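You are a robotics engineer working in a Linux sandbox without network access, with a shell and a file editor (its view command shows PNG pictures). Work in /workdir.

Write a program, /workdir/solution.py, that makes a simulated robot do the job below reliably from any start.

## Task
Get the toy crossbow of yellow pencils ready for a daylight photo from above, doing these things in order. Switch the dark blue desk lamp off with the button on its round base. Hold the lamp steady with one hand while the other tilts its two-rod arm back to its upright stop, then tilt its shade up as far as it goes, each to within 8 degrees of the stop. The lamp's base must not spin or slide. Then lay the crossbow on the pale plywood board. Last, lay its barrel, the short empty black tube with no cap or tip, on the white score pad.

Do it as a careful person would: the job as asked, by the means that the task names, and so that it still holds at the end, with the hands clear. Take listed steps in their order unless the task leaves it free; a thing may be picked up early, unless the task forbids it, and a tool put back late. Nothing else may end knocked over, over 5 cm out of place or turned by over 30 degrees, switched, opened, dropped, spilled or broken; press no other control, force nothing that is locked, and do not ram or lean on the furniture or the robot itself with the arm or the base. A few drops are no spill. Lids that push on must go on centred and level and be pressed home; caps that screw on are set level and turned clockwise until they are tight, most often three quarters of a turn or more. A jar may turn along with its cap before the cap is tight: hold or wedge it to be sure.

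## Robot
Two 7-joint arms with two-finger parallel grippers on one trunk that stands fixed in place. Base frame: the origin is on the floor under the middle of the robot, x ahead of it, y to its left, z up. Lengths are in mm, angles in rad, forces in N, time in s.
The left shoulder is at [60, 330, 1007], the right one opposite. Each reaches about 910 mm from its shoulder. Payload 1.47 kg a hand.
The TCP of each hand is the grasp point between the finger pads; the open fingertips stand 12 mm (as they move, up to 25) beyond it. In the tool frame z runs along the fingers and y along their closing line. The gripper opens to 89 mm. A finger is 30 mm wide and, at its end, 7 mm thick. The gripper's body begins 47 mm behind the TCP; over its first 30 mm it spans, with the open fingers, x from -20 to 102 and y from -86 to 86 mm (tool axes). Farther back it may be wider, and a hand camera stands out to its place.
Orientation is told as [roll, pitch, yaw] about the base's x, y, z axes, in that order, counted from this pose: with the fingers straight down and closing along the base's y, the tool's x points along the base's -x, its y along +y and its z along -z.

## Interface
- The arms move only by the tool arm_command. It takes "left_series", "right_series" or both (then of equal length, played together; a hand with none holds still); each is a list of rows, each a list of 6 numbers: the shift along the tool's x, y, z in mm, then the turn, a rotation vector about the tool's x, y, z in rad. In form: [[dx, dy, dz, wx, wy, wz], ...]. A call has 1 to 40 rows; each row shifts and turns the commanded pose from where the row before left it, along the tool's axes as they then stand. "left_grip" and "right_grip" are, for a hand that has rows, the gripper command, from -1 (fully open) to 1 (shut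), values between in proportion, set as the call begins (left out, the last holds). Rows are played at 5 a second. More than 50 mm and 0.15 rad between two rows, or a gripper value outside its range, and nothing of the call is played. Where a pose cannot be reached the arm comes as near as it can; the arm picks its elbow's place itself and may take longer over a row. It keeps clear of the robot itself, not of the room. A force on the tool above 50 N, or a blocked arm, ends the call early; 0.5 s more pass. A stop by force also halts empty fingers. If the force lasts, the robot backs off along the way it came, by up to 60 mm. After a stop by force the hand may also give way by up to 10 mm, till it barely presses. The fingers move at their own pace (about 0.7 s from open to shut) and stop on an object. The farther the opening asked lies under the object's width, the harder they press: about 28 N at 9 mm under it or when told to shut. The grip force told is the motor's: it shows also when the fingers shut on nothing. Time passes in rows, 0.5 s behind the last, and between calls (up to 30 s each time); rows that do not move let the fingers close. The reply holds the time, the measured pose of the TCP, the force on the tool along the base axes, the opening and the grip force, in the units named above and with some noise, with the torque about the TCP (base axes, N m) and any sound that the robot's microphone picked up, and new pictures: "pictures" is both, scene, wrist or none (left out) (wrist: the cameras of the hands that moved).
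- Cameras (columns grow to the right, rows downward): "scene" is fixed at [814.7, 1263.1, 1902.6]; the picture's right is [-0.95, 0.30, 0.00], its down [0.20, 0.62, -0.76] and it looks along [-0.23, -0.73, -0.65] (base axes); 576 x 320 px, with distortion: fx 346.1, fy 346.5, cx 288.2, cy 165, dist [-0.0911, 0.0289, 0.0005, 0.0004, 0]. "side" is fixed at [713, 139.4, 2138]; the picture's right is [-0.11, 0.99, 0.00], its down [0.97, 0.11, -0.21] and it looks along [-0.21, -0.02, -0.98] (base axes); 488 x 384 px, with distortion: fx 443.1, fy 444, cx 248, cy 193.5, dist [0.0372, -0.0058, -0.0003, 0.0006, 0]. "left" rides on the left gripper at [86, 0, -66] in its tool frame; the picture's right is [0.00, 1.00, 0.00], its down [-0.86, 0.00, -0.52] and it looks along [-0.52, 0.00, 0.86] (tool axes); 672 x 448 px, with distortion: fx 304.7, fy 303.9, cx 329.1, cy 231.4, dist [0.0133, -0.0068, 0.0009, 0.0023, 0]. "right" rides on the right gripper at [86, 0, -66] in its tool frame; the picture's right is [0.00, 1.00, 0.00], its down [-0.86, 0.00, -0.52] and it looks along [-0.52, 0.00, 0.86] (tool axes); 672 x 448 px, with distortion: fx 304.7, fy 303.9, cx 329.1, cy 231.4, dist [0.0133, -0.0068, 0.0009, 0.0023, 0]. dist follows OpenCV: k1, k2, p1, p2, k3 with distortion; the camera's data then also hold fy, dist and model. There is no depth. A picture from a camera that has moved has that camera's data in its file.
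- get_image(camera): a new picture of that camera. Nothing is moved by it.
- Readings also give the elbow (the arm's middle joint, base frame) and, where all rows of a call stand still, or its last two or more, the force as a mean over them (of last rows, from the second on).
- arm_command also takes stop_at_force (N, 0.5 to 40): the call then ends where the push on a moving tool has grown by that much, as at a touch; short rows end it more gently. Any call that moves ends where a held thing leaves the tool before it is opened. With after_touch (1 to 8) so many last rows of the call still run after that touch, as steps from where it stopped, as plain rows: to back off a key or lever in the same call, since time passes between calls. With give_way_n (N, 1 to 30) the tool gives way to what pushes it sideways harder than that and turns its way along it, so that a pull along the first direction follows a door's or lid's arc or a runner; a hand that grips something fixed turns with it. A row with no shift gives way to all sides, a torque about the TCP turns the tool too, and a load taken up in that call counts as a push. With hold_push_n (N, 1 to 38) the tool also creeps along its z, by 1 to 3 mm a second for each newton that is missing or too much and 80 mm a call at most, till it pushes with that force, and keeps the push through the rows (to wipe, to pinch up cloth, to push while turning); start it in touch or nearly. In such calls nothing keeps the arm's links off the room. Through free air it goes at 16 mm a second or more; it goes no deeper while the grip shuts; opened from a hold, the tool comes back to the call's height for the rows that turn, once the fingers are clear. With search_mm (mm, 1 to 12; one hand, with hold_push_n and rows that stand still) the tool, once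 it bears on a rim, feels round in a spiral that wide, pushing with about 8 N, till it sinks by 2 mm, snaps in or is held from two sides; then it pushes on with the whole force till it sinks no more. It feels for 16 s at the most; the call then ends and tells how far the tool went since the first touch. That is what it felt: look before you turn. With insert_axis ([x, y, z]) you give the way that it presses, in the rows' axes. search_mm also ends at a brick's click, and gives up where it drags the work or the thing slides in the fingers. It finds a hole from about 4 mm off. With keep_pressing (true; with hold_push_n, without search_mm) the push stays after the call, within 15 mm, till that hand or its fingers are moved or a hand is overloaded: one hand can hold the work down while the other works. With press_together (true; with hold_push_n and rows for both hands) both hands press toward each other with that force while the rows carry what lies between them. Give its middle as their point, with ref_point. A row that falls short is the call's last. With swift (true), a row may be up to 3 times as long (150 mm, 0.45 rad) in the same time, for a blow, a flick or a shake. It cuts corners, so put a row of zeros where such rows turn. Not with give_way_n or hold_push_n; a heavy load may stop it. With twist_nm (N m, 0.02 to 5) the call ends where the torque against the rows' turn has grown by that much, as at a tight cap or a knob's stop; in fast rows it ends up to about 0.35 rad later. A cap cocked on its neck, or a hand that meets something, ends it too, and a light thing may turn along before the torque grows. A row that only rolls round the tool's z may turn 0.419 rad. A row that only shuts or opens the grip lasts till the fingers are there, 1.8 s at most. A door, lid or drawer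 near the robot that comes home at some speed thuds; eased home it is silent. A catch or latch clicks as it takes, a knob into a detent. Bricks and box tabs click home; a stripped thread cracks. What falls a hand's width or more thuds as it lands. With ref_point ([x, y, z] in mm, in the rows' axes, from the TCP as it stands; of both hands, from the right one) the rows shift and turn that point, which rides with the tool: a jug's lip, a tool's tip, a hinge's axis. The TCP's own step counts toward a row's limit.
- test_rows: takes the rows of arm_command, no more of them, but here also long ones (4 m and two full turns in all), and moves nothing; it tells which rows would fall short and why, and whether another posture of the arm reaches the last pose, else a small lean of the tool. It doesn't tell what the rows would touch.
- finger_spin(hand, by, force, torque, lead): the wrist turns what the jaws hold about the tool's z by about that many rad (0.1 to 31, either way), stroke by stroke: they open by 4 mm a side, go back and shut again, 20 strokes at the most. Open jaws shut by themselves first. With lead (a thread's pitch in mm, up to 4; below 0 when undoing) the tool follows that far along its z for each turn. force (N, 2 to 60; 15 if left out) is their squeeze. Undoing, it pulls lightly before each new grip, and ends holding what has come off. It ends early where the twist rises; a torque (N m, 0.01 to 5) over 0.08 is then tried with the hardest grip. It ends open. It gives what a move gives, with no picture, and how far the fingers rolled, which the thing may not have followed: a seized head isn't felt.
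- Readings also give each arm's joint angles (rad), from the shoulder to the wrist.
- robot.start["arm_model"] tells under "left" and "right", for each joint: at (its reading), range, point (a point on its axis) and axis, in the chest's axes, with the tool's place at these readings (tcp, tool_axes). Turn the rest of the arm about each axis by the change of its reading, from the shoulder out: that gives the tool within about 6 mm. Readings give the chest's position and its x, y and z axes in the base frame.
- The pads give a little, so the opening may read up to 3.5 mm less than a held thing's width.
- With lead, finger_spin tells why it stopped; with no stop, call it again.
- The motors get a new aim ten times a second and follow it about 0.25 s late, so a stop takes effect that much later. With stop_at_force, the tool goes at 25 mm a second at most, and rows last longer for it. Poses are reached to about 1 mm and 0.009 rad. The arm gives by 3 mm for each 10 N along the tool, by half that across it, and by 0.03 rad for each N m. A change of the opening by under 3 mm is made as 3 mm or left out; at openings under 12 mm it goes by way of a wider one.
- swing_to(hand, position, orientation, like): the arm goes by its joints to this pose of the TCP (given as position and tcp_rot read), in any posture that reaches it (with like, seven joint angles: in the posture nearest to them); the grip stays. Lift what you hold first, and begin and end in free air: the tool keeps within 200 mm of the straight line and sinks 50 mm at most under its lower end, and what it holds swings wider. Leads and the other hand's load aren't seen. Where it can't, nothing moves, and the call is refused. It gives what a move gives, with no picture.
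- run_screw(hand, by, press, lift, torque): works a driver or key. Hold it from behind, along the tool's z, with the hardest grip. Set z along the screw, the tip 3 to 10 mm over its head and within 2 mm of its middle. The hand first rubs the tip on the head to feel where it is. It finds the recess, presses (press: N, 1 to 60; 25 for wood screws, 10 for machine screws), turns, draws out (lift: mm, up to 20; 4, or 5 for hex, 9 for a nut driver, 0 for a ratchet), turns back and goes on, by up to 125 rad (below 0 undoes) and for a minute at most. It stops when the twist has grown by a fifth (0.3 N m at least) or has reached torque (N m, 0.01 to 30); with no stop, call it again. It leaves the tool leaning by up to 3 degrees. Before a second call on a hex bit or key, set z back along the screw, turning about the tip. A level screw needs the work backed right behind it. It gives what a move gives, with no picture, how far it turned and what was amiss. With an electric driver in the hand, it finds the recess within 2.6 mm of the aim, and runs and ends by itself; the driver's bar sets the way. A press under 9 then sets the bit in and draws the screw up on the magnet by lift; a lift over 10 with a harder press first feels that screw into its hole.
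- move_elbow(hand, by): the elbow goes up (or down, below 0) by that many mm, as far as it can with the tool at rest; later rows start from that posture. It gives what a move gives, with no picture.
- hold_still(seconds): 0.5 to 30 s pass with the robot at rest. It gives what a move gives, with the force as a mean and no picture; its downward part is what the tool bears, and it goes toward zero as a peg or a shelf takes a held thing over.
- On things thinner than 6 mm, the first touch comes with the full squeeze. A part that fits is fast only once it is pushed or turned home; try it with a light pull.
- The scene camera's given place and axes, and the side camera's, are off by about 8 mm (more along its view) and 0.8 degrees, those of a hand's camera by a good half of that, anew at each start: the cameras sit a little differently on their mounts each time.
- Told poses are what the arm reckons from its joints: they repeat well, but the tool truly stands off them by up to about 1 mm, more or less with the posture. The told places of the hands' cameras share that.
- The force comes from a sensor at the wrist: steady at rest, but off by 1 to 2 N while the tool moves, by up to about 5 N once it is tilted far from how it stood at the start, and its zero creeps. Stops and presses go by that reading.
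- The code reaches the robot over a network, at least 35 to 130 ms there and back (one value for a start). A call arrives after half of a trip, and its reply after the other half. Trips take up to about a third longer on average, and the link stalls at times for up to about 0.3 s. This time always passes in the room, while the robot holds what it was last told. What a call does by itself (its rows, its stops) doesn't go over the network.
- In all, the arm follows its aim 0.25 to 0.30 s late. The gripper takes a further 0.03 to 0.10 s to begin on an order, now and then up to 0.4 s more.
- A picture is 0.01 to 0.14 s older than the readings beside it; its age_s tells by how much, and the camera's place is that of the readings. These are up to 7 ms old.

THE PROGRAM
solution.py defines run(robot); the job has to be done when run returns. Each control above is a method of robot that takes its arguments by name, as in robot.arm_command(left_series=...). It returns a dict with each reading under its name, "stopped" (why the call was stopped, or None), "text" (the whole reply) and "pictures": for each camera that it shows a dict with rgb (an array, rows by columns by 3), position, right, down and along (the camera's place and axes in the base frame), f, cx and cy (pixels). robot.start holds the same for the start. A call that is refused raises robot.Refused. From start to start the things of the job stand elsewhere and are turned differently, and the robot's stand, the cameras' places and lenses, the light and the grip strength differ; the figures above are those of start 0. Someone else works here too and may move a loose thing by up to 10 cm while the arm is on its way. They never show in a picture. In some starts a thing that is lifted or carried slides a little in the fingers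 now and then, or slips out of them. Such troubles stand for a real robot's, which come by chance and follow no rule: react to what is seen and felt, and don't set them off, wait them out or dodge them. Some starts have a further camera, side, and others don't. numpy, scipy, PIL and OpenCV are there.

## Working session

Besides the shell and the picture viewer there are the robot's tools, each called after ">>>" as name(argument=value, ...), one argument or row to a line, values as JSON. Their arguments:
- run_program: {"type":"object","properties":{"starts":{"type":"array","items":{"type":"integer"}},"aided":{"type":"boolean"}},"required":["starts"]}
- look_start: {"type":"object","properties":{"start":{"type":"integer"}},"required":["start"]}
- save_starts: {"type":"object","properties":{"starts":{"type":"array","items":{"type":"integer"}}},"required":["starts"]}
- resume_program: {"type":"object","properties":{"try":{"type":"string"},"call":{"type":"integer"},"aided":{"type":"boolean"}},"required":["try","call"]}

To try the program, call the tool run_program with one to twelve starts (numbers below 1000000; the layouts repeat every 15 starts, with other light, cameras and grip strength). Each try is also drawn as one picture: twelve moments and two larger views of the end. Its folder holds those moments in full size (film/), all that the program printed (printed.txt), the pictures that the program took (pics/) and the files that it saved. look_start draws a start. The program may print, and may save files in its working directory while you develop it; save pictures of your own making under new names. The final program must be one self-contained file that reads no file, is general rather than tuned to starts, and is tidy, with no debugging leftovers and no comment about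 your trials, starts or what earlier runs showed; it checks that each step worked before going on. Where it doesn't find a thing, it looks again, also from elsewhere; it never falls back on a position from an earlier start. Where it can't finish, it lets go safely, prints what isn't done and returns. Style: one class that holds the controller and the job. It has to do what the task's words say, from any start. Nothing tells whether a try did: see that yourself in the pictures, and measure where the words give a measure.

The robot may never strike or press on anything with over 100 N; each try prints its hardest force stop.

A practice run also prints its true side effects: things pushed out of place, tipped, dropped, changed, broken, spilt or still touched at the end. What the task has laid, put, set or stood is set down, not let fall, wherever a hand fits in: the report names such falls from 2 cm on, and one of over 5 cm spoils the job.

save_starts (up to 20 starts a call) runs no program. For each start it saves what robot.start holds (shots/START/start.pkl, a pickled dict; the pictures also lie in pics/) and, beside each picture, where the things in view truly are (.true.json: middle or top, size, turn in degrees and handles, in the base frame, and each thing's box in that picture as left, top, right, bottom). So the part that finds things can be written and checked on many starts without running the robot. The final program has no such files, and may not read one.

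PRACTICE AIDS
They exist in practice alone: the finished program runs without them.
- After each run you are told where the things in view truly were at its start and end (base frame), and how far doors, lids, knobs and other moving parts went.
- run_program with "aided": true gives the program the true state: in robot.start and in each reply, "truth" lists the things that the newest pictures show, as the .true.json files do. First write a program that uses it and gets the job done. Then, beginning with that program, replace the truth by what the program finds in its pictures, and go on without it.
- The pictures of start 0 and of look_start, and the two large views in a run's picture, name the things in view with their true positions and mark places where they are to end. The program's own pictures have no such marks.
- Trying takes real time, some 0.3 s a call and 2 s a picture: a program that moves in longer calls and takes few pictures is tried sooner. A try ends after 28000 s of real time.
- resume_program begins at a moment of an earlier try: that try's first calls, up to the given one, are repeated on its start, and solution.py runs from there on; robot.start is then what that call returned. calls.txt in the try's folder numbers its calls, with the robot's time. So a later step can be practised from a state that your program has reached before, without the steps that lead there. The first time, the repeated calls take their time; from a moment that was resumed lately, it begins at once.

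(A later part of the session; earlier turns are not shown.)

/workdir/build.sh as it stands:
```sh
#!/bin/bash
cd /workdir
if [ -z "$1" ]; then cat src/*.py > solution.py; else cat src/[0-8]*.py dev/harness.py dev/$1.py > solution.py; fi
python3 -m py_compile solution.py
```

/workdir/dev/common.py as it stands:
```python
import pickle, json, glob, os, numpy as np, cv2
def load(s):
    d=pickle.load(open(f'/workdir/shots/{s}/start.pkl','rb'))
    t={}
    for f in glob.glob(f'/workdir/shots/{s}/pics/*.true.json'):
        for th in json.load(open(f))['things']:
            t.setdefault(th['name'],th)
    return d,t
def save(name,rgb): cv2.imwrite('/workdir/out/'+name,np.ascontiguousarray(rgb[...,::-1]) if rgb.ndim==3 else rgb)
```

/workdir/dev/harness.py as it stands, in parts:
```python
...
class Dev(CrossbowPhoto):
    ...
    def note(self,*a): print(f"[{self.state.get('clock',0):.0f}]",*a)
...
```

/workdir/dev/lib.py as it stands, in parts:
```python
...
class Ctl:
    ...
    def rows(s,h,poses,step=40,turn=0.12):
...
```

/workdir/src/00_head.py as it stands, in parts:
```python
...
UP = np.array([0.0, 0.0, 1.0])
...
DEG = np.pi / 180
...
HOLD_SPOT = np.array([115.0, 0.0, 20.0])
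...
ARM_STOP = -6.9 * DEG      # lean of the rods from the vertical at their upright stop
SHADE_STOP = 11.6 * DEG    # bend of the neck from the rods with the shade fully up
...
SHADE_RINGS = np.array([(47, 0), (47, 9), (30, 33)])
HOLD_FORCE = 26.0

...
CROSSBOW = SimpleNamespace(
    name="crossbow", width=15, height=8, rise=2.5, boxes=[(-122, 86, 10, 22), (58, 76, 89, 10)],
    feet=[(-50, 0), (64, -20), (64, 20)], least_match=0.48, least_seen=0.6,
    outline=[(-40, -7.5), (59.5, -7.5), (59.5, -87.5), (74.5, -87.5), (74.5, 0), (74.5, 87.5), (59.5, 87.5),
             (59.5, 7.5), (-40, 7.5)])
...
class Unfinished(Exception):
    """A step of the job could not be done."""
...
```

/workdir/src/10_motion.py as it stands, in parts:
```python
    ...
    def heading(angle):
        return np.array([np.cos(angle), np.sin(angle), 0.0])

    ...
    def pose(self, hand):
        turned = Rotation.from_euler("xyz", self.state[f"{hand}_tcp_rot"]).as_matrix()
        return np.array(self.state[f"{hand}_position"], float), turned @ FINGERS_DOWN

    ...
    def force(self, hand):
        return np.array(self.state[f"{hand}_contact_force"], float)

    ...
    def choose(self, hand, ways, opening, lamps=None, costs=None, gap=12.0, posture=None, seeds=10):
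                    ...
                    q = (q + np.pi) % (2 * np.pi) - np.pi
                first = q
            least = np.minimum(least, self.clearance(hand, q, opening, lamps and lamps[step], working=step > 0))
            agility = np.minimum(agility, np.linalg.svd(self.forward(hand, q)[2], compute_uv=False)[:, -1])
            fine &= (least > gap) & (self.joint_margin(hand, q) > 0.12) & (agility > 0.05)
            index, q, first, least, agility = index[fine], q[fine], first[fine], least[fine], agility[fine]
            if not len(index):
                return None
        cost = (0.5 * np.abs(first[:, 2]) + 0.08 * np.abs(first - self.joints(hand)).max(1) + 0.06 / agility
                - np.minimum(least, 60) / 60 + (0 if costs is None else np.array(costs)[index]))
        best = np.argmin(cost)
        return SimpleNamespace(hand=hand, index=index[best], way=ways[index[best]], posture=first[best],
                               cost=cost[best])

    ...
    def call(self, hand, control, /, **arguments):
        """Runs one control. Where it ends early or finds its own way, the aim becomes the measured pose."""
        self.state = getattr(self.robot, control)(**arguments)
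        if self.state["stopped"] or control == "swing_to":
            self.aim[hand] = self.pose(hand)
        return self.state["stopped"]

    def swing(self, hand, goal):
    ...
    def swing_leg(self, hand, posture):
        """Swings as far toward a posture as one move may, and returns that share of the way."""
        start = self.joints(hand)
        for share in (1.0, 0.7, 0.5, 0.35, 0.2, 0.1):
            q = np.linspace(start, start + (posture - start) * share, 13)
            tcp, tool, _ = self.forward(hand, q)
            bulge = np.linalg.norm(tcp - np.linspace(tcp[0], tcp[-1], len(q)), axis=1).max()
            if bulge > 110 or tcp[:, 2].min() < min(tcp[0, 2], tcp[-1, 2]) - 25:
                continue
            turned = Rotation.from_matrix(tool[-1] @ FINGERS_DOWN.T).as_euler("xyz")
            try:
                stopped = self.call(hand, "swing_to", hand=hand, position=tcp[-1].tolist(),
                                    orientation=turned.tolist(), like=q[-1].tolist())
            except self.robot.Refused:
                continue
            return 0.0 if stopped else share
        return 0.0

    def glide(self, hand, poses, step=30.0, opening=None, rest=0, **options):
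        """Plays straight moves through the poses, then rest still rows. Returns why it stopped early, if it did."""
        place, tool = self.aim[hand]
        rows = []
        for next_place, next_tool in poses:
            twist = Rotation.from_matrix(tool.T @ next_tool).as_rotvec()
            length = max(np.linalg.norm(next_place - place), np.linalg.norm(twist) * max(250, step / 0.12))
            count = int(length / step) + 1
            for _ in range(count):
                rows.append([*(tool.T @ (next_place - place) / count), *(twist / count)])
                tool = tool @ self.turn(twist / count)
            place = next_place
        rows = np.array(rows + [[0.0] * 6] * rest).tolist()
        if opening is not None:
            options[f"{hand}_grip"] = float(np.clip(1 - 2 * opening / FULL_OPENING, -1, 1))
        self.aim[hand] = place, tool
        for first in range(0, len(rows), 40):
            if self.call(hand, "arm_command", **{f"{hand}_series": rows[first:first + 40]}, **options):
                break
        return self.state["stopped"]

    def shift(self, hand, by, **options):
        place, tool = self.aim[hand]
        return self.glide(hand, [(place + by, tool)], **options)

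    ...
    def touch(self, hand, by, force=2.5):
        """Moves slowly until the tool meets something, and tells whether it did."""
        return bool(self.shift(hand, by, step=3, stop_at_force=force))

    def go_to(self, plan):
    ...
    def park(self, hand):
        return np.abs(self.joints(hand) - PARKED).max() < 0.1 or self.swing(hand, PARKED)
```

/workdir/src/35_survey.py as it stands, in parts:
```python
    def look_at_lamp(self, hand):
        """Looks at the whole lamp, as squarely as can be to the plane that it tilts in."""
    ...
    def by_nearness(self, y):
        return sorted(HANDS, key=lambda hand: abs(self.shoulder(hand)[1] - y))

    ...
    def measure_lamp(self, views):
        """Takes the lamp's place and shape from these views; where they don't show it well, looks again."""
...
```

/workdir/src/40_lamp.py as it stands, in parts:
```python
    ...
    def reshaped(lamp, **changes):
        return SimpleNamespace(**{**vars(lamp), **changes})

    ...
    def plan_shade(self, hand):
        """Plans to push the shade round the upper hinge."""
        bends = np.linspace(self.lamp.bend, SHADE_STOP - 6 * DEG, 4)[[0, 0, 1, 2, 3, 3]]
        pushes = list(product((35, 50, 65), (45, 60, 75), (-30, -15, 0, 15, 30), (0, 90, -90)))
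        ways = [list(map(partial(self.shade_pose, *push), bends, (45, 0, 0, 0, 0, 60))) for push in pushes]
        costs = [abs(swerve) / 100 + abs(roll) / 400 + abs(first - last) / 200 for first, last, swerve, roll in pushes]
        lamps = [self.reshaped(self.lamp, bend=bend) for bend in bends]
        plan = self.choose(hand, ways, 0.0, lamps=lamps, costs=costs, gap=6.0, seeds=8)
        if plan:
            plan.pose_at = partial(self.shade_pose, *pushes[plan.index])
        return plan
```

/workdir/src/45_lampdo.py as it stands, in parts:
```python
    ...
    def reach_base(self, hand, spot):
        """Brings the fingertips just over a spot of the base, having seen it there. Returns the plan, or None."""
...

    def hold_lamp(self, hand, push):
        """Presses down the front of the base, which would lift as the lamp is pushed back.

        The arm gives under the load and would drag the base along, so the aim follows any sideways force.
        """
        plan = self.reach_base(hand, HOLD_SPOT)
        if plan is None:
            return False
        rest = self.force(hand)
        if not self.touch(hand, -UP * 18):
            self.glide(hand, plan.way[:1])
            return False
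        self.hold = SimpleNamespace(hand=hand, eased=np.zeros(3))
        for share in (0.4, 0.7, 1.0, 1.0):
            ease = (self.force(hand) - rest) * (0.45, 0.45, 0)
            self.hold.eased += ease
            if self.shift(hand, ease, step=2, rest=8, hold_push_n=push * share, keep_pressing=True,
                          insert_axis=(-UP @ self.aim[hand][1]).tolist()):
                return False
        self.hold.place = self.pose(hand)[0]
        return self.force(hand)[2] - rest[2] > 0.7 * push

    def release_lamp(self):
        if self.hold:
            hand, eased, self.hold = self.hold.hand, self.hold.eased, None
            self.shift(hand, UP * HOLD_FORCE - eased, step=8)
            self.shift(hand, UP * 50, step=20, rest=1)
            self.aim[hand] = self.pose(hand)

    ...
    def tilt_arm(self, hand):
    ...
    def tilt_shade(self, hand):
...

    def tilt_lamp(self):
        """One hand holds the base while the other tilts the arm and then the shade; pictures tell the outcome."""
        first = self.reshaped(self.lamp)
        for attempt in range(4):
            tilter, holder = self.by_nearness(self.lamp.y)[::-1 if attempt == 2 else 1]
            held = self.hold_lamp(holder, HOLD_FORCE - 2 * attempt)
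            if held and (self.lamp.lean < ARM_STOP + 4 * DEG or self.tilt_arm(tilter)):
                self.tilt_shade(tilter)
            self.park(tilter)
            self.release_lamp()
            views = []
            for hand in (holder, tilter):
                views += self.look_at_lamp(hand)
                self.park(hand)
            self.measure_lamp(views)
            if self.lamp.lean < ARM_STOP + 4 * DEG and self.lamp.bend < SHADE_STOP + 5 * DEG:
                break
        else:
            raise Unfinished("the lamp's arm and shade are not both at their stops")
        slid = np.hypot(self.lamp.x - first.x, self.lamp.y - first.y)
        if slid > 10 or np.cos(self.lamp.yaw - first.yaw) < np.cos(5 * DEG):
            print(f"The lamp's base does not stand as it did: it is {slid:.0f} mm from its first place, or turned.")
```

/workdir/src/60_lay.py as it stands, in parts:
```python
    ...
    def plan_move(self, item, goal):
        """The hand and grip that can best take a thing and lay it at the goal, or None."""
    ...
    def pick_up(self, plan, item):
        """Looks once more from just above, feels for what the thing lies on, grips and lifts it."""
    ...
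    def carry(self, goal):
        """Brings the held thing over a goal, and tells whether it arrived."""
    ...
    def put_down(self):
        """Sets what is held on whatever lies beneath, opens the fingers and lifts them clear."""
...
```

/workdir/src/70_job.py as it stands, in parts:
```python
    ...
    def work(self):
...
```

```bash
cd /workdir && cp -r src src_bak_012 && cat > /tmp/ed.py <<'E'
def sub(f,*pairs):
    f='/workdir/src/'+f; s=open(f).read()
    for a,b in pairs:
        assert s.count(a)==1,(f,s.count(a),a)
        s=s.replace(a,b)
    open(f,'w').write(s)
E
python3 - <<'E'
import sys; sys.path.insert(0,'/tmp')
from ed import sub
sub('00_head.py',('HOLD_FORCE = 26.0','HOLD_FORCE = 25.0'))
sub('10_motion.py',
('''        """Runs one control. Where it ends early or finds its own way, the aim becomes the measured pose."""
        self.state = getattr(self.robot, control)(**arguments)
        if self.state["stopped"] or control == "swing_to":
            self.aim[hand] = self.pose(hand)
        return self.state["stopped"]
''','''        """Runs one control and tells whether it fell short. Then, or after a swing, the aim is the measured pose."""
        self.state = getattr(self.robot, control)(**arguments)
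        short = bool(self.state["stopped"]) or "out of reach" in self.state["text"]
        if short or control == "swing_to":
            self.aim[hand] = self.pose(hand)
        return short
'''),
('''                stopped = self.call(hand, "swing_to", hand=hand, position=tcp[-1].tolist(),
                                    orientation=turned.tolist(), like=q[-1].tolist())
''','''                short = self.call(hand, "swing_to", hand=hand, position=tcp[-1].tolist(),
                                  orientation=turned.tolist(), like=q[-1].tolist())
'''),
('return 0.0 if stopped else share','return 0.0 if short else share'),
('"""Plays straight moves through the poses, then rest still rows. Returns why it stopped early, if it did."""',
 '"""Plays straight moves through the poses, then rest still rows, and tells whether the hand fell short."""'),
('''        for first in range(0, len(rows), 40):
            if self.call(hand, "arm_command", **{f"{hand}_series": rows[first:first + 40]}, **options):
                break
        return self.state["stopped"]
''','''        return any(self.call(hand, "arm_command", **{f"{hand}_series": rows[first:first + 40]}, **options)
                   for first in range(0, len(rows), 40))
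'''),
('''        return bool(self.shift(hand, by, step=3, stop_at_force=force))
''','''        self.shift(hand, by, step=1.5, stop_at_force=force)
        return bool(self.state["stopped"])
'''),
('cost = (0.5 * np.abs(first[:, 2])','cost = (0.8 * np.abs(first[:, 2])'))
sub('40_lamp.py',('costs=costs, gap=6.0, seeds=8)','costs=costs, gap=6.0, seeds=12)'))
s=open('/workdir/src/45_lampdo.py').read()
a=s.index('    def hold_lamp'); b=s.index('    def release_lamp')
s=s[:a]+'''    def hold_lamp(self, hand):
        """Presses down the front of the base, which would lift as the lamp is pushed back."""
        plan = self.reach_base(hand, HOLD_SPOT)
        if plan is None:
            return False
        rest = self.force(hand)
        if not self.touch(hand, -UP * 18):
            self.glide(hand, plan.way[:1])
            return False
        return any(self.bear_down(hand, HOLD_FORCE - less, rest) for less in (0, 3, 6))

    def bear_down(self, hand, push, rest):
        """Builds up a lasting push. The arm gives and would drag the base, so the aim follows any sideways force."""
        self.hold = SimpleNamespace(hand=hand, eased=np.zeros(3))
        for share in (0.4, 0.7, 1.0, 1.0):
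            ease = (self.force(hand) - rest) * (0.45, 0.45, 0)
            self.hold.eased += ease
            if self.shift(hand, ease, step=2, rest=8, hold_push_n=push * share, keep_pressing=True,
                          insert_axis=(-UP @ self.aim[hand][1]).tolist()):
                self.hold.eased = np.zeros(3)
                return False
        self.hold.place = self.pose(hand)[0]
        return self.force(hand)[2] - rest[2] > 0.7 * push

'''+s[b:]
a=s.index('    def tilt_lamp')
s=s[:a]+'''    def tilt_once(self, tilter, holder):
        """One hand holds the base while the other tilts the arm and then the shade; pictures tell the outcome."""
        if self.hold_lamp(holder) and (self.lamp.lean < ARM_STOP + 4 * DEG or self.tilt_arm(tilter)):
            self.tilt_shade(tilter)
        self.park(tilter)
        self.release_lamp()
        views = []
        for hand in (holder, tilter):
            views += self.look_at_lamp(hand)
            self.park(hand)
        self.measure_lamp(views)

    def tilt_lamp(self):
        """Tilts until both hinges are seen at their stops; where a round gains nothing, the hands change places."""
        first, hands = self.reshaped(self.lamp), self.by_nearness(self.lamp.y)
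        for slack in np.array([4, 4, 5, 5, 6, 6]) * DEG:
            before = self.lamp.lean + self.lamp.bend
            self.tilt_once(*hands)
            if self.lamp.lean < ARM_STOP + slack and self.lamp.bend < SHADE_STOP + slack + DEG:
                break
            if self.lamp.lean + self.lamp.bend > before - 3 * DEG:
                hands.reverse()
        else:
            raise Unfinished("the lamp's arm and shade are not both at their stops")
        slid = np.hypot(self.lamp.x - first.x, self.lamp.y - first.y)
        if slid > 10 or np.cos(self.lamp.yaw - first.yaw) < np.cos(5 * DEG):
            print(f"The lamp's base does not stand as it did: it is {slid:.0f} mm from its first place, or turned.")
'''
open('/workdir/src/45_lampdo.py','w').write(s)
E
cat > dev/ex9.py <<'E'

class Faulty(Dev):
    """Practice only: the first move lays the thing right beside its plate."""
    def __init__(self,robot):
        super().__init__(robot); self.tries={}; self.rng=np.random.default_rng(int(abs(robot.start['left_position'][0])*10))
    def switch_off(self): pass
    def tilt_lamp(self): pass
    def check_layout(self): pass
    def move(self,item,plate):
        n=self.tries[item.thing.name]=self.tries.get(item.thing.name,0)+1
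        if n>1 or item.thing is CROSSBOW and False: return super().move(item,plate)
        gap=self.rng.choice([1.5,5,11])
        across=self.heading(plate.yaw+np.pi/2); across*=np.sign(across@(item.place-plate.place))
        goal=SimpleNamespace(place=plate.place+across*(plate.thing.width/2+gap+item.thing.width/2),yaw=plate.yaw)
        self.note('FAULT beside',item.thing.name,gap)
        plan=self.plan_move(item,goal)
        if plan and self.pick_up(plan,item): self.carry(goal)
        self.put_down()

def run(robot):
    import io, contextlib
    c=Faulty(robot)
    with open('log.txt','w') as f, contextlib.redirect_stdout(f):
        try: c.work()
        except Exception:
            import traceback; traceback.print_exc(file=f)
    print(''.join(open('log.txt').readlines()[-1:] + [l for l in open('log.txt') if l.startswith(('Done','Stopped','The lamp')) or 'FAULT' in l]))
E
./build.sh ex9 && awk 'length>120' src/*.py
```

```text
(no output)
```

>>> run_program(
  starts=[31,32,35,37,41,43],
  aided=true,
)

```text
start 31: the program ran to its end; ended at 426 s after 241 calls; force stops 1, the hardest at 50 N; side effects: none; picture: runs/013_start31/film.png
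truly, at the start (base frame, mm): lamp button middle [660.0, 260.0, 779.0], slid to -0.0 (shut 0.0, open 3.0); desk lamp middle [650.0, 330.0, 863.0], turned -90.0 degrees; lamp arm middle [644.0, 330.0, 1061.0], turned to 15.3 degrees (shut -25.0, open 35.0); lamp head middle [461.0, 331.0, 1161.0], turned to 0.0 degrees (shut -50.0, open 25.0); pencil crossbow middle [628.0, 647.0, 760.0], turned -90.0 degrees; plywood board middle [391.0, 586.0, 756.0], turned -22.0 degrees; pen barrel middle [342.0, 38.0, 754.0], turned -59.0 degrees; score pad middle [300.0, 395.0, 753.0], turned 132.0 degrees
truly, at the end (base frame, mm): lamp button middle [660.0, 260.0, 779.0], slid to -0.0 (shut 0.0, open 3.0); desk lamp middle [650.0, 330.0, 863.0], turned -90.0 degrees; lamp arm middle [644.0, 330.0, 1061.0], turned to 15.3 degrees (shut -25.0, open 35.0); lamp head middle [461.0, 331.0, 1161.0], turned to 0.0 degrees (shut -50.0, open 25.0); pencil crossbow middle [405.0, 566.0, 772.0], turned -21.0 degrees; plywood board middle [387.0, 575.0, 756.0], turned -22.0 degrees; pen barrel middle [254.0, 353.0, 754.0], turned -47.0 degrees; score pad middle [306.0, 401.0, 753.0], turned 133.0 degrees
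truly, parts that move: lamp button slides from 0 (shut) to 3 (open) mm: -0 at the start, -0 to -0 on the way, -0 at the end; lamp arm turns from -25 (shut) to 35 (open) degrees: 15.3 at the start, 15.3 to 15.3 on the way, 15.3 at the end; lamp head turns from -50 (shut) to 25 (open) degrees: 0 at the start, 0 to 0 on the way, 0 at the end; clothes peg trigger turns from 0 (shut) to 19 (open) degrees: -0 at the start, -0 to -0 on the way, -0 at the end; spring balance hook slides from 0 (shut) to 62 (open) mm: 0 at the start, 0 to 0 on the way, 0 at the end; kitchen scale tare button slides from 0 (shut) to 2 (open) mm: -0 at the start, -0 to -0 on the way, -0 at the end
    swi l t=426 p=[129.6, 638.9, 1181.0] F=[-0.1, 0.0, 0.6] w=88.9    dq=0.03
[62] FAULT beside crossbow 5.0
[164] FAULT beside barrel 11.0
Stopped: the barrel does not lie on the score pad. Not done: lay the barrel on the score pad; check that both still lie in place.

start 32: the program ran to its end; ended at 352 s after 180 calls; force stops 0; side effects: none; picture: runs/013_start32/film.png
truly, at the start (base frame, mm): lamp button middle [675.0, 208.0, 779.0], slid to -0.0 (shut 0.0, open 3.0); desk lamp middle [664.0, 278.0, 863.0], turned -89.0 degrees; lamp arm middle [657.0, 278.0, 1061.0], turned to 15.2 degrees (shut -25.0, open 35.0); lamp head middle [475.0, 276.0, 1161.0], turned to 0.0 degrees (shut -50.0, open 25.0); pencil crossbow middle [678.0, 547.0, 760.0], turned -90.0 degrees; plywood board middle [370.0, 405.0, 756.0], turned 150.0 degrees; pen barrel middle [544.0, 51.0, 754.0], turned -88.0 degrees; score pad middle [325.0, -16.0, 753.0], turned 64.0 degrees
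truly, at the end (base frame, mm): lamp button middle [675.0, 208.0, 779.0], slid to -0.0 (shut 0.0, open 3.0); desk lamp middle [664.0, 278.0, 863.0], turned -89.0 degrees; lamp arm middle [657.0, 278.0, 1061.0], turned to 15.2 degrees (shut -25.0, open 35.0); lamp head middle [475.0, 276.0, 1161.0], turned to 0.0 degrees (shut -50.0, open 25.0); pencil crossbow middle [384.0, 395.0, 772.0], turned -29.0 degrees; plywood board middle [370.0, 404.0, 756.0], turned 150.0 degrees; pen barrel middle [317.0, -10.0, 760.0], turned -116.0 degrees; score pad middle [317.0, -12.0, 753.0], turned 64.0 degrees
truly, parts that move: lamp button slides from 0 (shut) to 3 (open) mm: -0 at the start, -0 to -0 on the way, -0 at the end; lamp arm turns from -25 (shut) to 35 (open) degrees: 15.2 at the start, 15.2 to 15.2 on the way, 15.2 at the end; lamp head turns from -50 (shut) to 25 (open) degrees: 0 at the start, 0 to 0 on the way, 0 at the end; clothes peg trigger turns from 0 (shut) to 19 (open) degrees: -0 at the start, -0 to -0 on the way, -0 at the end; spring balance hook slides from 0 (shut) to 62 (open) mm: 0 at the start, 0 to 0 on the way, 0 at the end
    swi r t=352 p=[129.2, -638.4, 1180.7] F=[-0.1, 0.0, -0.3] w=88.9    dq=0.05
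[69] FAULT beside crossbow 1.5
[182] FAULT beside barrel 1.5
Done: the lamp is off and tilted back, and the crossbow and its barrel are laid out.

start 35: the program ran to its end; ended at 363 s after 170 calls; force stops 0; side effects: none; picture: runs/013_start35/film.png
truly, at the start (base frame, mm): lamp button middle [710.0, 110.0, 779.0], slid to -0.0 (shut 0.0, open 3.0); desk lamp middle [700.0, 180.0, 863.0], turned -90.0 degrees; lamp arm middle [694.0, 180.0, 1061.0], turned to 15.3 degrees (shut -25.0, open 35.0); lamp head middle [511.0, 181.0, 1161.0], turned to 0.0 degrees (shut -50.0, open 25.0); pencil crossbow middle [678.0, 497.0, 760.0], turned -90.0 degrees; plywood board middle [372.0, 602.0, 756.0], turned 22.0 degrees; pen barrel middle [517.0, -146.0, 754.0], turned 87.0 degrees; score pad middle [428.0, 247.0, 753.0], turned -127.0 degrees
truly, at the end (base frame, mm): lamp button middle [710.0, 110.0, 779.0], slid to -0.0 (shut 0.0, open 3.0); desk lamp middle [700.0, 180.0, 863.0], turned -90.0 degrees; lamp arm middle [694.0, 180.0, 1061.0], turned to 15.3 degrees (shut -25.0, open 35.0); lamp head middle [511.0, 181.0, 1161.0], turned to 0.0 degrees (shut -50.0, open 25.0); pencil crossbow middle [358.0, 598.0, 772.0], turned -156.0 degrees; plywood board middle [372.0, 602.0, 756.0], turned 22.0 degrees; pen barrel middle [476.0, 210.0, 754.0], turned -127.0 degrees; score pad middle [427.0, 250.0, 753.0], turned -129.0 degrees; clothes peg trigger middle [301.0, 570.0, 783.0], turned to -0.0 degrees (shut 0.0, open 19.0)
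truly, parts that move: lamp button slides from 0 (shut) to 3 (open) mm: -0 at the start, -0 to -0 on the way, -0 at the end; lamp arm turns from -25 (shut) to 35 (open) degrees: 15.3 at the start, 15.3 to 15.3 on the way, 15.3 at the end; lamp head turns from -50 (shut) to 25 (open) degrees: 0 at the start, 0 to 0 on the way, 0 at the end; clothes peg trigger turns from 0 (shut) to 19 (open) degrees: -0 at the start, -0 to -0 on the way, -0 at the end; spring balance hook slides from 0 (shut) to 62 (open) mm: 0 at the start, 0 to 0 on the way, 0 at the end; kitchen scale tare button slides from 0 (shut) to 2 (open) mm: -0 at the start, -0 to -0 on the way, -0 at the end
    swi r t=363 p=[128.9, -638.7, 1180.2] F=[0.2, 0.4, 0.5] w=88.8    dq=0.07
[66] FAULT beside crossbow 5.0
[164] FAULT beside barrel 5.0
Stopped: the barrel was not found. Not done: lay the barrel on the score pad; check that both still lie in place.

start 37: the program ran to its end; ended at 263 s after 139 calls; force stops 0; side effects: none; picture: runs/013_start37/film.png
truly, at the start (base frame, mm): lamp button middle [710.0, 210.0, 779.0], slid to -0.0 (shut 0.0, open 3.0); desk lamp middle [700.0, 280.0, 863.0], turned -90.0 degrees; lamp arm middle [694.0, 280.0, 1061.0], turned to 15.3 degrees (shut -25.0, open 35.0); lamp head middle [511.0, 281.0, 1161.0], turned to 0.0 degrees (shut -50.0, open 25.0); pencil crossbow middle [678.0, 597.0, 760.0], turned -90.0 degrees; plywood board middle [463.0, 614.0, 756.0], turned -64.0 degrees; pen barrel middle [390.0, 39.0, 754.0], turned 124.0 degrees; score pad middle [328.0, 208.0, 753.0], turned -96.0 degrees
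truly, at the end (base frame, mm): lamp button middle [710.0, 210.0, 779.0], slid to -0.0 (shut 0.0, open 3.0); desk lamp middle [700.0, 280.0, 863.0], turned -90.0 degrees; lamp arm middle [694.0, 280.0, 1061.0], turned to 15.3 degrees (shut -25.0, open 35.0); lamp head middle [511.0, 281.0, 1161.0], turned to 0.0 degrees (shut -50.0, open 25.0); pencil crossbow middle [461.0, 598.0, 772.0], turned -62.0 degrees; plywood board middle [456.0, 610.0, 756.0], turned -64.0 degrees; pen barrel middle [329.0, 211.0, 760.0], turned 84.0 degrees; score pad middle [327.0, 208.0, 753.0], turned -96.0 degrees
truly, parts that move: lamp button slides from 0 (shut) to 3 (open) mm: -0 at the start, -0 to -0 on the way, -0 at the end; lamp arm turns from -25 (shut) to 35 (open) degrees: 15.3 at the start, 15.3 to 15.3 on the way, 15.3 at the end; lamp head turns from -50 (shut) to 25 (open) degrees: 0 at the start, 0 to 0 on the way, 0 at the end; clothes peg trigger turns from 0 (shut) to 19 (open) degrees: -0 at the start, -0 to -0 on the way, -0 at the end; spring balance hook slides from 0 (shut) to 62 (open) mm: 0 at the start, 0 to 0 on the way, 0 at the end
    swi l t=263 p=[129.3, 638.9, 1180.5] F=[0.3, 0.2, 0.0] w=88.8    dq=0.03
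[64] FAULT beside crossbow 11.0
[156] FAULT beside barrel 1.5
Done: the lamp is off and tilted back, and the crossbow and its barrel are laid out.

start 41: the program ran to its end; ended at 304 s after 154 calls; force stops 0; side effects: none; picture: runs/013_start41/film.png
truly, at the start (base frame, mm): lamp button middle [660.0, 160.0, 779.0], slid to -0.0 (shut 0.0, open 3.0); desk lamp middle [650.0, 230.0, 863.0], turned -90.0 degrees; lamp arm middle [644.0, 230.0, 1061.0], turned to 15.3 degrees (shut -25.0, open 35.0); lamp head middle [461.0, 231.0, 1161.0], turned to 0.0 degrees (shut -50.0, open 25.0); pencil crossbow middle [628.0, 547.0, 760.0], turned -90.0 degrees; plywood board middle [380.0, 551.0, 756.0], turned -111.0 degrees; pen barrel middle [348.0, -59.0, 754.0], turned 53.0 degrees; score pad middle [295.0, 165.0, 753.0], turned 123.0 degrees
truly, at the end (base frame, mm): lamp button middle [660.0, 160.0, 779.0], slid to -0.0 (shut 0.0, open 3.0); desk lamp middle [650.0, 230.0, 863.0], turned -90.0 degrees; lamp arm middle [644.0, 230.0, 1061.0], turned to 15.3 degrees (shut -25.0, open 35.0); lamp head middle [461.0, 231.0, 1161.0], turned to 0.0 degrees (shut -50.0, open 25.0); pencil crossbow middle [363.0, 534.0, 771.0], turned -110.0 degrees; plywood board middle [374.0, 553.0, 756.0], turned -111.0 degrees; pen barrel middle [297.0, 166.0, 760.0], turned 122.0 degrees; score pad middle [297.0, 164.0, 753.0], turned 123.0 degrees
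truly, parts that move: lamp button slides from 0 (shut) to 3 (open) mm: -0 at the start, -0 to -0 on the way, -0 at the end; lamp arm turns from -25 (shut) to 35 (open) degrees: 15.3 at the start, 15.3 to 15.3 on the way, 15.3 at the end; lamp head turns from -50 (shut) to 25 (open) degrees: 0 at the start, 0 to 0 on the way, 0 at the end; clothes peg trigger turns from 0 (shut) to 19 (open) degrees: -0 at the start, -0 to -0 on the way, -0 at the end; spring balance hook slides from 0 (shut) to 62 (open) mm: 0 at the start, 0 to 0 on the way, 0 at the end
    swi l t=304 p=[129.6, 638.3, 1180.3] F=[0.3, 0.8, -0.1] w=88.7    dq=0.05
[63] FAULT beside crossbow 11.0
[164] FAULT beside barrel 1.5
Done: the lamp is off and tilted back, and the crossbow and its barrel are laid out.

start 43: the program ran to its end; ended at 390 s after 194 calls; force stops 0; side effects: none; picture: runs/013_start43/film.png
truly, at the start (base frame, mm): lamp button middle [660.0, 60.0, 779.0], slid to -0.0 (shut 0.0, open 3.0); desk lamp middle [650.0, 130.0, 863.0], turned -90.0 degrees; lamp arm middle [644.0, 130.0, 1061.0], turned to 15.3 degrees (shut -25.0, open 35.0); lamp head middle [461.0, 131.0, 1161.0], turned to 0.0 degrees (shut -50.0, open 25.0); pencil crossbow middle [628.0, 447.0, 760.0], turned -90.0 degrees; plywood board middle [336.0, 393.0, 756.0], turned -58.0 degrees; pen barrel middle [286.0, -72.0, 754.0], turned -59.0 degrees; score pad middle [397.0, 132.0, 753.0], turned 29.0 degrees
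truly, at the end (base frame, mm): lamp button middle [660.0, 60.0, 779.0], slid to -0.0 (shut 0.0, open 3.0); desk lamp middle [650.0, 130.0, 863.0], turned -90.0 degrees; lamp arm middle [644.0, 130.0, 1061.0], turned to 15.3 degrees (shut -25.0, open 35.0); lamp head middle [461.0, 131.0, 1161.0], turned to 0.0 degrees (shut -50.0, open 25.0); pencil crossbow middle [342.0, 380.0, 772.0], turned -56.0 degrees; plywood board middle [335.0, 391.0, 756.0], turned -58.0 degrees; pen barrel middle [429.0, 80.0, 754.0], turned 29.0 degrees; score pad middle [391.0, 144.0, 753.0], turned 28.0 degrees
truly, parts that move: lamp button slides from 0 (shut) to 3 (open) mm: -0 at the start, -0 to -0 on the way, -0 at the end; lamp arm turns from -25 (shut) to 35 (open) degrees: 15.3 at the start, 15.3 to 15.3 on the way, 15.3 at the end; lamp head turns from -50 (shut) to 25 (open) degrees: 0 at the start, 0 to 0 on the way, 0 at the end; clothes peg trigger turns from 0 (shut) to 19 (open) degrees: -0 at the start, -0 to -0 on the way, -0 at the end; spring balance hook slides from 0 (shut) to 62 (open) mm: 0 at the start, 0 to 0 on the way, 0 at the end; kitchen scale tare button slides from 0 (shut) to 2 (open) mm: -0 at the start, -0 to -0 on the way, -0 at the end; clothes peg lever turns from 0 (shut) to 19 (open) degrees: -0 at the start, -0 to -0 on the way, -0 at the end
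    swi r t=390 p=[129.1, -637.9, 1181.0] F=[-0.2, 0.1, -0.6] w=88.8    dq=0.04
[61] FAULT beside crossbow 1.5
[188] FAULT beside barrel 5.0
Stopped: the barrel was not found. Not done: lay the barrel on the score pad; check that both still lie in place.
```

```bash
cd /workdir && f(){ grep -v "^    swi\|choose\|route" runs/013_start$1/log.txt | awk '/FAULT beside barrel/{p=1} p' | cut -c1-210; }; f 31 | sed -n 1,95p
```

```text
[164] FAULT beside barrel 11.0
[164] plan_move ('right', {'flip': 3.141592653589793, 'lean': 24, 'roll': 0}, 'cost 1.35')
    arm r t=170 p=[129.4, -638.4, 1180.1] F=[-0.4, 0.0, 0.3] w=28.9    
    arm r t=175 p=[367.7, -6.0, 865.1] F=[-0.2, -0.2, 0.4] w=28.9    
    arm r t=176 p=[367.9, -6.1, 865.1] F=[-0.1, -0.1, 0.3] w=28.9    
[176] sight pick_up v21 barrel (342.6,36.5,750) yaw 120.4 match 0.85 seen 1.00 | err 0.6 -1.5 yaw -0.6
    arm r t=177 p=[347.6, 27.0, 805.5] F=[0.0, -0.2, -0.1] w=28.9    
    arm r t=182 p=[347.9, 27.7, 778.6] F=[0.1, -0.4, 0.8] w=28.9  {'stop_at_force': 2.5} ['stopped in row 21 (right hand): FORCE'] 
    arm r t=183 p=[347.6, 27.7, 779.9] F=[-0.1, -0.3, 0.2] w=28.9    
    arm r t=184 p=[347.6, 27.7, 779.9] F=[0.0, -0.2, 0.2] w=8.4    
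    arm r t=186 p=[348.4, 27.2, 816.4] F=[0.1, -0.5, 0.4] w=8.4    
[186] pick_up -> True
    arm r t=191 p=[257.3, 341.5, 813.6] F=[-0.2, -0.2, -0.3] w=8.4    
[191] carry -> True
    arm r t=197 p=[258.0, 341.8, 779.4] F=[0.1, -0.5, 0.7] w=8.4  {'stop_at_force': 4.0} ['stopped in row 27 (right hand): FORCE'] 
    arm r t=199 p=[258.3, 342.1, 779.3] F=[-0.1, -0.4, 0.7] w=8.4  {'stop_at_force': 6.0} ['stopped in row 5 (right hand): FORCE'] 
    arm r t=200 p=[258.5, 342.1, 779.3] F=[0.0, -0.2, 0.5] w=8.4  {'stop_at_force': 8.0} ['stopped in row 6 (right hand): FORCE'] 
    arm r t=202 p=[257.5, 341.3, 779.4] F=[-0.2, -0.1, -0.1] w=28.5    
    arm r t=203 p=[257.5, 341.7, 804.9] F=[0.2, 0.0, 0.3] w=28.5    
    arm r t=205 p=[257.8, 341.1, 874.4] F=[-0.2, -0.4, 0.1] w=28.5    
[205] put_down -> 
    arm l t=216 p=[252.1, 402.6, 925.5] F=[-0.2, 0.1, 0.0] w=88.9    
[216] sight locate v22 barrel (251.6,351.5,750) yaw 131.9 match 0.78 seen 1.00 | err 0.6 0.5 yaw -0.1
    arm l t=219 p=[301.0, 448.8, 925.4] F=[-0.4, 0.0, 0.0] w=88.9    
[219] sight locate v23 score pad (306.0,400.4,750) yaw 132.8 match 0.97 seen 0.92 | err 1.0 0.4 yaw -0.2
[219] plan_move ('left', {'flip': 0, 'lean': 12, 'roll': 0}, 'cost 1.11')
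    arm l t=221 p=[301.0, 448.8, 925.4] F=[-0.4, 0.0, 0.1] w=28.9    
    arm l t=228 p=[234.9, 369.8, 870.2] F=[-0.3, 0.1, 0.1] w=28.9    
    arm l t=228 p=[235.0, 369.8, 870.2] F=[-0.3, 0.1, 0.1] w=28.9    
[228] sight pick_up v24 barrel (250.5,353.0,750) yaw 131.5 match 0.81 seen 1.00 | err -0.5 2.0 yaw -0.5
    arm l t=230 p=[246.8, 356.9, 804.5] F=[-0.5, 0.0, 0.1] w=28.9    
    arm l t=234 p=[246.9, 357.2, 783.2] F=[-0.4, 0.3, 0.4] w=28.9  {'stop_at_force': 2.5} ['stopped in row 17 (left hand): FORCE'] 
    arm l t=236 p=[247.0, 357.4, 783.2] F=[-1.1, 0.5, 2.4] w=28.9  {'stop_at_force': 4.5} ['stopped in row 3 (left hand): FORCE'] 
    arm l t=237 p=[247.0, 357.5, 783.1] F=[-0.8, 0.2, 2.1] w=28.9  {'stop_at_force': 6.5} ['stopped in row 4 (left hand): FORCE'] 
    arm l t=238 p=[246.8, 356.3, 784.3] F=[-0.4, 0.3, 0.0] w=28.9    
    arm l t=239 p=[247.3, 358.0, 784.7] F=[-0.1, 0.1, 2.5] w=6.1   ['stopped in row 1 (left hand): the force on the tool passed its limit at 50 N (the readings are from after the stop)'] 
    arm l t=240 p=[246.9, 357.4, 820.0] F=[-0.3, 0.0, 0.0] w=6.1    
[240] pick_up -> True
    arm l t=242 p=[303.0, 403.9, 812.1] F=[-0.4, 0.0, 0.0] w=6.1    
[242] carry -> True
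    arm l t=243 p=[302.7, 403.8, 812.1] F=[-0.4, 0.1, -0.1] w=6.1    
[243] sight carry_to_plate v25 score pad (304.9,401.1,750) yaw 131.7 match 0.99 seen 0.67 | err -0.1 1.1 yaw -1.3
[243] carry_to_plate -> True
    arm l t=248 p=[302.5, 403.8, 783.2] F=[-0.3, 0.1, 0.2] w=6.1  {'stop_at_force': 4.0} ['stopped in row 23 (left hand): FORCE'] 
    arm l t=249 p=[302.5, 403.8, 783.2] F=[-0.4, 0.1, 0.3] w=28.9    
    arm l t=251 p=[302.0, 403.8, 807.7] F=[-0.3, 0.0, 0.0] w=28.9    
    arm l t=252 p=[302.0, 403.5, 878.6] F=[-0.5, 0.1, 0.0] w=28.9    
[252] put_down -> 
    arm l t=260 p=[306.2, 346.7, 925.1] F=[-0.6, 0.2, 0.3] w=88.9    
    arm l t=260 p=[306.2, 346.7, 925.1] F=[-0.6, 0.1, 0.2] w=88.9    
[260] sight locate v26 barrel (252.5,354.3,750) yaw 132.8 match 0.59 seen 1.00 | err -1.5 0.3 yaw 0.8
    arm l t=262 p=[306.2, 346.7, 925.1] F=[-0.5, 0.2, 0.2] w=88.9    
[262] sight locate v27 score pad (302.8,400.1,750) yaw 132.6 match 0.98 seen 0.83 | err -1.2 0.1 yaw -0.4
[262] plan_move ('left', {'flip': 3.141592653589793, 'lean': 12, 'roll': -8}, 'cost 2.41')
    arm l t=265 p=[306.2, 346.7, 925.1] F=[-0.6, 0.1, 0.1] w=28.9    
    arm l t=267 p=[281.1, 347.1, 872.5] F=[-0.1, 0.2, 0.2] w=28.9    
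    arm l t=267 p=[281.2, 347.1, 872.5] F=[-0.1, 0.2, 0.3] w=28.9    
[267] sight pick_up v28 barrel (252.9,352.8,750) yaw 132.8 match 0.72 seen 1.00 | err -1.1 -1.2 yaw 0.8
    arm l t=269 p=[258.9, 352.0, 808.8] F=[-0.2, 0.2, 0.2] w=28.9    
    arm l t=274 p=[259.0, 351.8, 785.6] F=[-0.2, 0.0, 0.3] w=28.9  {'stop_at_force': 2.5} ['stopped in row 18 (left hand): FORCE'] 
    arm l t=274 p=[259.3, 351.8, 785.7] F=[-0.2, 0.1, 0.3] w=28.9  {'stop_at_force': 4.5} ['stopped in row 2 (left hand): FORCE'] 
    arm l t=276 p=[259.6, 352.3, 785.6] F=[-0.7, 0.5, 1.6] w=28.9  {'stop_at_force': 6.5} ['stopped in row 4 (left hand): FORCE'] 
    arm l t=277 p=[258.5, 352.2, 786.4] F=[-0.2, 0.1, 0.2] w=28.9    
    arm l t=278 p=[258.5, 352.2, 786.4] F=[-0.2, 0.1, 0.1] w=0.0    
[278] pick_up -> False
    arm l t=280 p=[258.5, 352.2, 786.4] F=[-0.2, 0.0, 0.1] w=28.9    
    arm l t=281 p=[259.4, 352.3, 811.8] F=[-0.3, 0.0, 0.0] w=28.9    
    arm l t=282 p=[258.2, 352.7, 881.8] F=[-0.2, 0.6, 0.4] w=28.9    
[282] put_down -> 
    arm l t=286 p=[252.9, 300.1, 925.5] F=[-0.5, 0.1, 0.0] w=88.5    
    arm l t=286 p=[252.9, 300.1, 925.5] F=[-0.5, 0.1, 0.0] w=88.5    
[286] sight locate v29 barrel (253.1,354.3,750) yaw 132.8 match 0.61 seen 1.00 | err -0.9 0.3 yaw 0.8
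    arm l t=288 p=[302.7, 346.6, 925.1] F=[-0.5, -0.1, 0.0] w=88.5    
[288] sight locate v30 score pad (303.2,399.9,750) yaw 132.6 match 0.98 seen 0.83 | err -0.8 -0.1 yaw -0.4
[288] plan_move ('left', {'flip': 3.141592653589793, 'lean': 12, 'roll': -8}, 'cost 2.43')
    arm l t=291 p=[302.7, 346.6, 925.1] F=[-0.4, 0.0, 0.0] w=29.3    
    arm l t=293 p=[282.0, 347.4, 871.8] F=[-0.2, 0.0, 0.1] w=29.3    
    arm l t=294 p=[282.1, 347.4, 871.9] F=[-0.2, 0.2, 0.1] w=29.3    
[294] sight pick_up v31 barrel (252.7,353.2,750) yaw 132.4 match 0.75 seen 1.00 | err -1.3 -0.8 yaw 0.4
    arm l t=296 p=[258.8, 351.5, 808.1] F=[-0.2, 0.1, 0.2] w=29.3    
    arm l t=300 p=[258.7, 351.3, 785.5] F=[-0.2, 0.2, 0.2] w=29.3  {'stop_at_force': 2.5} ['stopped in row 17 (left hand): FORCE'] 
    arm l t=301 p=[259.1, 351.4, 785.5] F=[-0.9, 0.8, 2.9] w=29.3  {'stop_at_force': 4.5} ['stopped in row 3 (left hand): FORCE'] 
    arm l t=302 p=[259.2, 351.7, 785.4] F=[-0.6, 0.8, 1.3] w=29.3  {'stop_at_force': 6.5} ['stopped in row 4 (left hand): FORCE'] 
    arm l t=303 p=[258.4, 350.9, 786.3] F=[-0.4, 0.3, 0.1] w=29.3    
    arm l t=305 p=[258.5, 351.0, 786.4] F=[-0.3, 0.2, 0.0] w=0.0    
[305] pick_up -> False
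    arm l t=306 p=[258.5, 351.0, 786.4] F=[-0.3, 0.2, 0.1] w=28.9    
    arm l t=308 p=[258.3, 351.5, 811.5] F=[0.0, 0.1, 0.1] w=28.9    
    arm l t=309 p=[259.3, 351.8, 882.0] F=[-0.2, 0.2, -0.1] w=28.9    
[309] put_down -> 
    arm l t=312 p=[252.4, 299.3, 925.2] F=[-0.5, 0.1, 0.0] w=88.9    
    arm l t=313 p=[252.4, 299.3, 925.3] F=[-0.5, 0.1, 0.1] w=88.9    
[313] sight locate v32 barrel (252.7,354.7,750) yaw 132.4 match 0.67 seen 1.00 | err -1.3 0.7 yaw 0.4
    arm l t=315 p=[303.0, 346.6, 925.0] F=[-0.5, -0.2, 0.2] w=88.9    
[315] sight locate v33 score pad (303.4,400.0,750) yaw 132.6 match 0.98 seen 0.83 | err -0.6 -0.0 yaw -0.4
```

```bash
cd /workdir && for s in 35 43; do grep "sight" runs/013_start$s/log.txt | grep barrel | cut -c1-170 | head -16; echo; done; grep -n "50 N" runs/013_start31/log.txt | cut -c1-250
```

```text
[145] sight glimpses v5 barrel (854.6,242.3,750) yaw 91.1 match 0.82 seen 0.59 | err 337.6 388.3 yaw 4.1
[145] sight glimpses v8 barrel (516.6,-145.1,750) yaw 87.4 match 0.92 seen 1.00 | err -0.4 0.9 yaw 0.4
[154] sight locate v19 barrel (517.5,-145.4,750) yaw 87.6 match 0.87 seen 1.00 | err 0.5 0.6 yaw 0.6
[173] sight pick_up v21 barrel (515.6,-145.8,750) yaw 87.6 match 0.91 seen 1.00 | err -1.4 0.2 yaw 0.6
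[215] sight locate v22 barrel (572.8,304.1,750) yaw 90.0 match 0.30 seen 0.86 | err 96.8 94.1 yaw 37.0
[221] sight glimpses v23 barrel (855.3,242.8,750) yaw 91.5 match 0.92 seen 0.65 | err 379.3 32.8 yaw 38.5
[224] sight locate v24 barrel (853.5,260.5,750) yaw 90.7 match 0.27 seen 1.00 | err 377.5 50.5 yaw 37.7
[230] sight glimpses v25 barrel (572.0,430.6,750) yaw 90.4 match 0.35 seen 0.88 | err 96.0 220.6 yaw 37.4
[238] sight glimpses v26 barrel (312.4,694.7,750) yaw 92.2 match 0.36 seen 1.00 | err -163.6 484.7 yaw 39.2
[245] sight glimpses v27 barrel (266.9,-149.6,750) yaw 90.4 match 0.37 seen 1.00 | err -209.1 -359.6 yaw 37.4
[250] sight glimpses v28 barrel (459.0,-447.5,750) yaw 0.7 match 0.40 seen 1.00 | err -17.0 -657.5 yaw -52.3
[258] sight glimpses v29 barrel (312.4,703.3,750) yaw 92.4 match 0.36 seen 1.00 | err -163.6 493.3 yaw 39.4
[265] sight glimpses v30 barrel (201.0,-357.8,750) yaw 83.9 match 0.40 seen 0.46 | err -275.0 -567.8 yaw 30.9
[277] sight locate v31 barrel (320.8,-306.2,750) yaw 0.0 match 0.39 seen 0.90 | err -155.2 -516.2 yaw -53.0
[284] sight glimpses v32 barrel (313.5,702.3,750) yaw 93.0 match 0.40 seen 1.00 | err -162.5 492.3 yaw 40.0
[289] sight locate v33 barrel (312.9,691.2,750) yaw 91.9 match 0.39 seen 1.00 | err -163.1 481.2 yaw 38.9

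[168] sight glimpses v5 barrel (287.0,-69.1,750) yaw 120.4 match 0.85 seen 0.75 | err 1.0 2.9 yaw -0.6
[168] sight glimpses v8 barrel (287.3,-72.6,750) yaw 121.9 match 0.77 seen 1.00 | err 1.3 -0.6 yaw 0.9
[178] sight locate v22 barrel (285.6,-71.7,750) yaw 121.5 match 0.86 seen 1.00 | err -0.4 0.3 yaw 0.5
[194] sight pick_up v24 barrel (285.9,-69.8,750) yaw 121.5 match 0.81 seen 1.00 | err -0.1 2.2 yaw 0.5
[227] sight locate v25 barrel (405.5,-58.6,750) yaw 90.0 match 0.32 seen 1.00 | err -23.5 -138.6 yaw 61.0
[232] sight glimpses v26 barrel (218.6,-4.3,750) yaw 91.1 match 0.35 seen 1.00 | err -210.4 -84.3 yaw 62.1
[242] sight glimpses v27 barrel (806.5,191.3,750) yaw 88.5 match 0.72 seen 0.69 | err 377.5 111.3 yaw 59.5
[246] sight locate v28 barrel (805.1,202.6,750) yaw 88.9 match 0.29 seen 0.99 | err 376.1 122.6 yaw 59.9
[253] sight glimpses v29 barrel (220.8,-142.6,750) yaw 90.0 match 0.39 seen 1.00 | err -208.2 -222.6 yaw 61.0
[262] sight glimpses v30 barrel (263.1,690.5,750) yaw 93.5 match 0.37 seen 1.00 | err -165.9 610.5 yaw 64.5
[268] sight glimpses v31 barrel (541.2,-472.6,750) yaw 1.7 match 0.50 seen 0.83 | err 112.2 -552.6 yaw -27.3
[272] sight locate v32 barrel (493.3,-358.8,750) yaw -1.1 match 0.77 seen 0.83 | err 64.3 -438.8 yaw -30.1
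[275] sight locate v33 barrel (355.4,-304.7,750) yaw 89.3 match 0.65 seen 0.72 | err -73.6 -384.7 yaw 60.3
[287] sight glimpses v34 barrel (267.4,331.6,750) yaw 86.9 match 0.51 seen 0.81 | err -161.6 251.6 yaw 57.9
[297] sight locate v35 barrel (219.6,253.8,750) yaw 94.4 match 0.26 seen 1.00 | err -209.4 173.8 yaw 65.4
[302] sight glimpses v36 barrel (265.6,635.6,750) yaw 91.5 match 0.45 seen 0.87 | err -163.4 555.6 yaw 62.5

189:    arm l t=239 p=[247.3, 358.0, 784.7] F=[-0.1, 0.1, 2.5] w=6.1   ['stopped in row 1 (left hand): the force on the tool passed its limit at 50 N (the readings are from after the stop)'] 
```

```bash
cd /workdir && cat dev/off.py | head -60; python3 - <<'E'
import pickle,cv2,numpy as np
ims=[]
for s,v in((35,22),(43,25),(31,26)):
    d=pickle.load(open(f'runs/013_start{s}/v{v:03d}.pkl','rb')); im=np.array(d['picture']['rgb'],np.uint8)[:,:,::-1]
    ims.append(cv2.resize(im[20:220,236:436],None,fx=3,fy=3,interpolation=cv2.INTER_CUBIC))
cv2.imwrite('/tmp/a.png',np.hstack(ims))
E
```

```text
import sys; sys.path.insert(0,'/workdir/dev')
from common import *
import time
exec(''.join(open(f).read() for f in sorted(glob.glob('/workdir/src/[0-8]*.py'))+['/workdir/dev/harness.py']))
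class Fake:
    def __init__(s,d): s.start=d
def ctl(s):
    d,t=load(s); return Dev(Fake(d)),d,t
def tile(ims,n):
    h=max(i.shape[0] for i in ims); w=max(i.shape[1] for i in ims)
    ims=[np.pad(i if i.ndim==3 else np.dstack([i]*3),((0,h-i.shape[0]),(0,w-i.shape[1]),(0,0))) for i in ims]
    while len(ims)%n: ims.append(np.zeros_like(ims[0]))
    return np.vstack([np.hstack(ims[i:i+n]) for i in range(0,len(ims),n)]).astype(np.uint8)
def outline(rgb,mask,col=(255,0,0)):
    o=rgb.copy(); e=mask^ndimage.binary_erosion(mask,border_value=1); o[e]=col; return o
def g8(a,lo,hi): return (np.clip((np.nan_to_num(a)-lo)/(hi-lo),0,1)*255).astype(np.uint8)
def pk(c,run,n):
    r=pickle.load(open(f'/workdir/runs/{run}/v_{n}.pkl','rb')); cam,p=list(r['pictures'].items())[0]
    if 'state' in r: c.state={**c.robot.start,**r['state']}
    v=c.read_view(cam,p); v.truth={t['name']:t for t in r.get('truth',[])}; return v
def draw_lamp(c,v,l,col=(255,0,0),im=None):
    im=v.rgb.copy() if im is None else im
    for p in c.project(v,c.lamp_outline(l,c.eye(v)[0])[0]):
        x,y=np.round(p).astype(int)
        if 0<=x<im.shape[1] and 0<=y<im.shape[0]: im[y,x]=col
    return im
Dev.keep=False
def rv(run,n,c=None):
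    r=pickle.load(open(f'{run}/v{n:03d}.pkl','rb'))
    if c is None:
        r0=pickle.load(open(f'{run}/v000.pkl','rb')); c=Dev(Fake(r0['state']))
    c.state=r['state']; c.mount=r['mount']; c.desk=r['desk']; c.lamp=r['lamp'] and SimpleNamespace(**r['lamp']); c.T=r['truth']
    v=c.read_view(r['camera'],r['picture']); v.truth=r['truth']; v.phase=r['phase']; v.number=n
    return c,v
def nviews(run): return len(glob.glob(run+'/v[0-9]*.pkl'))
```

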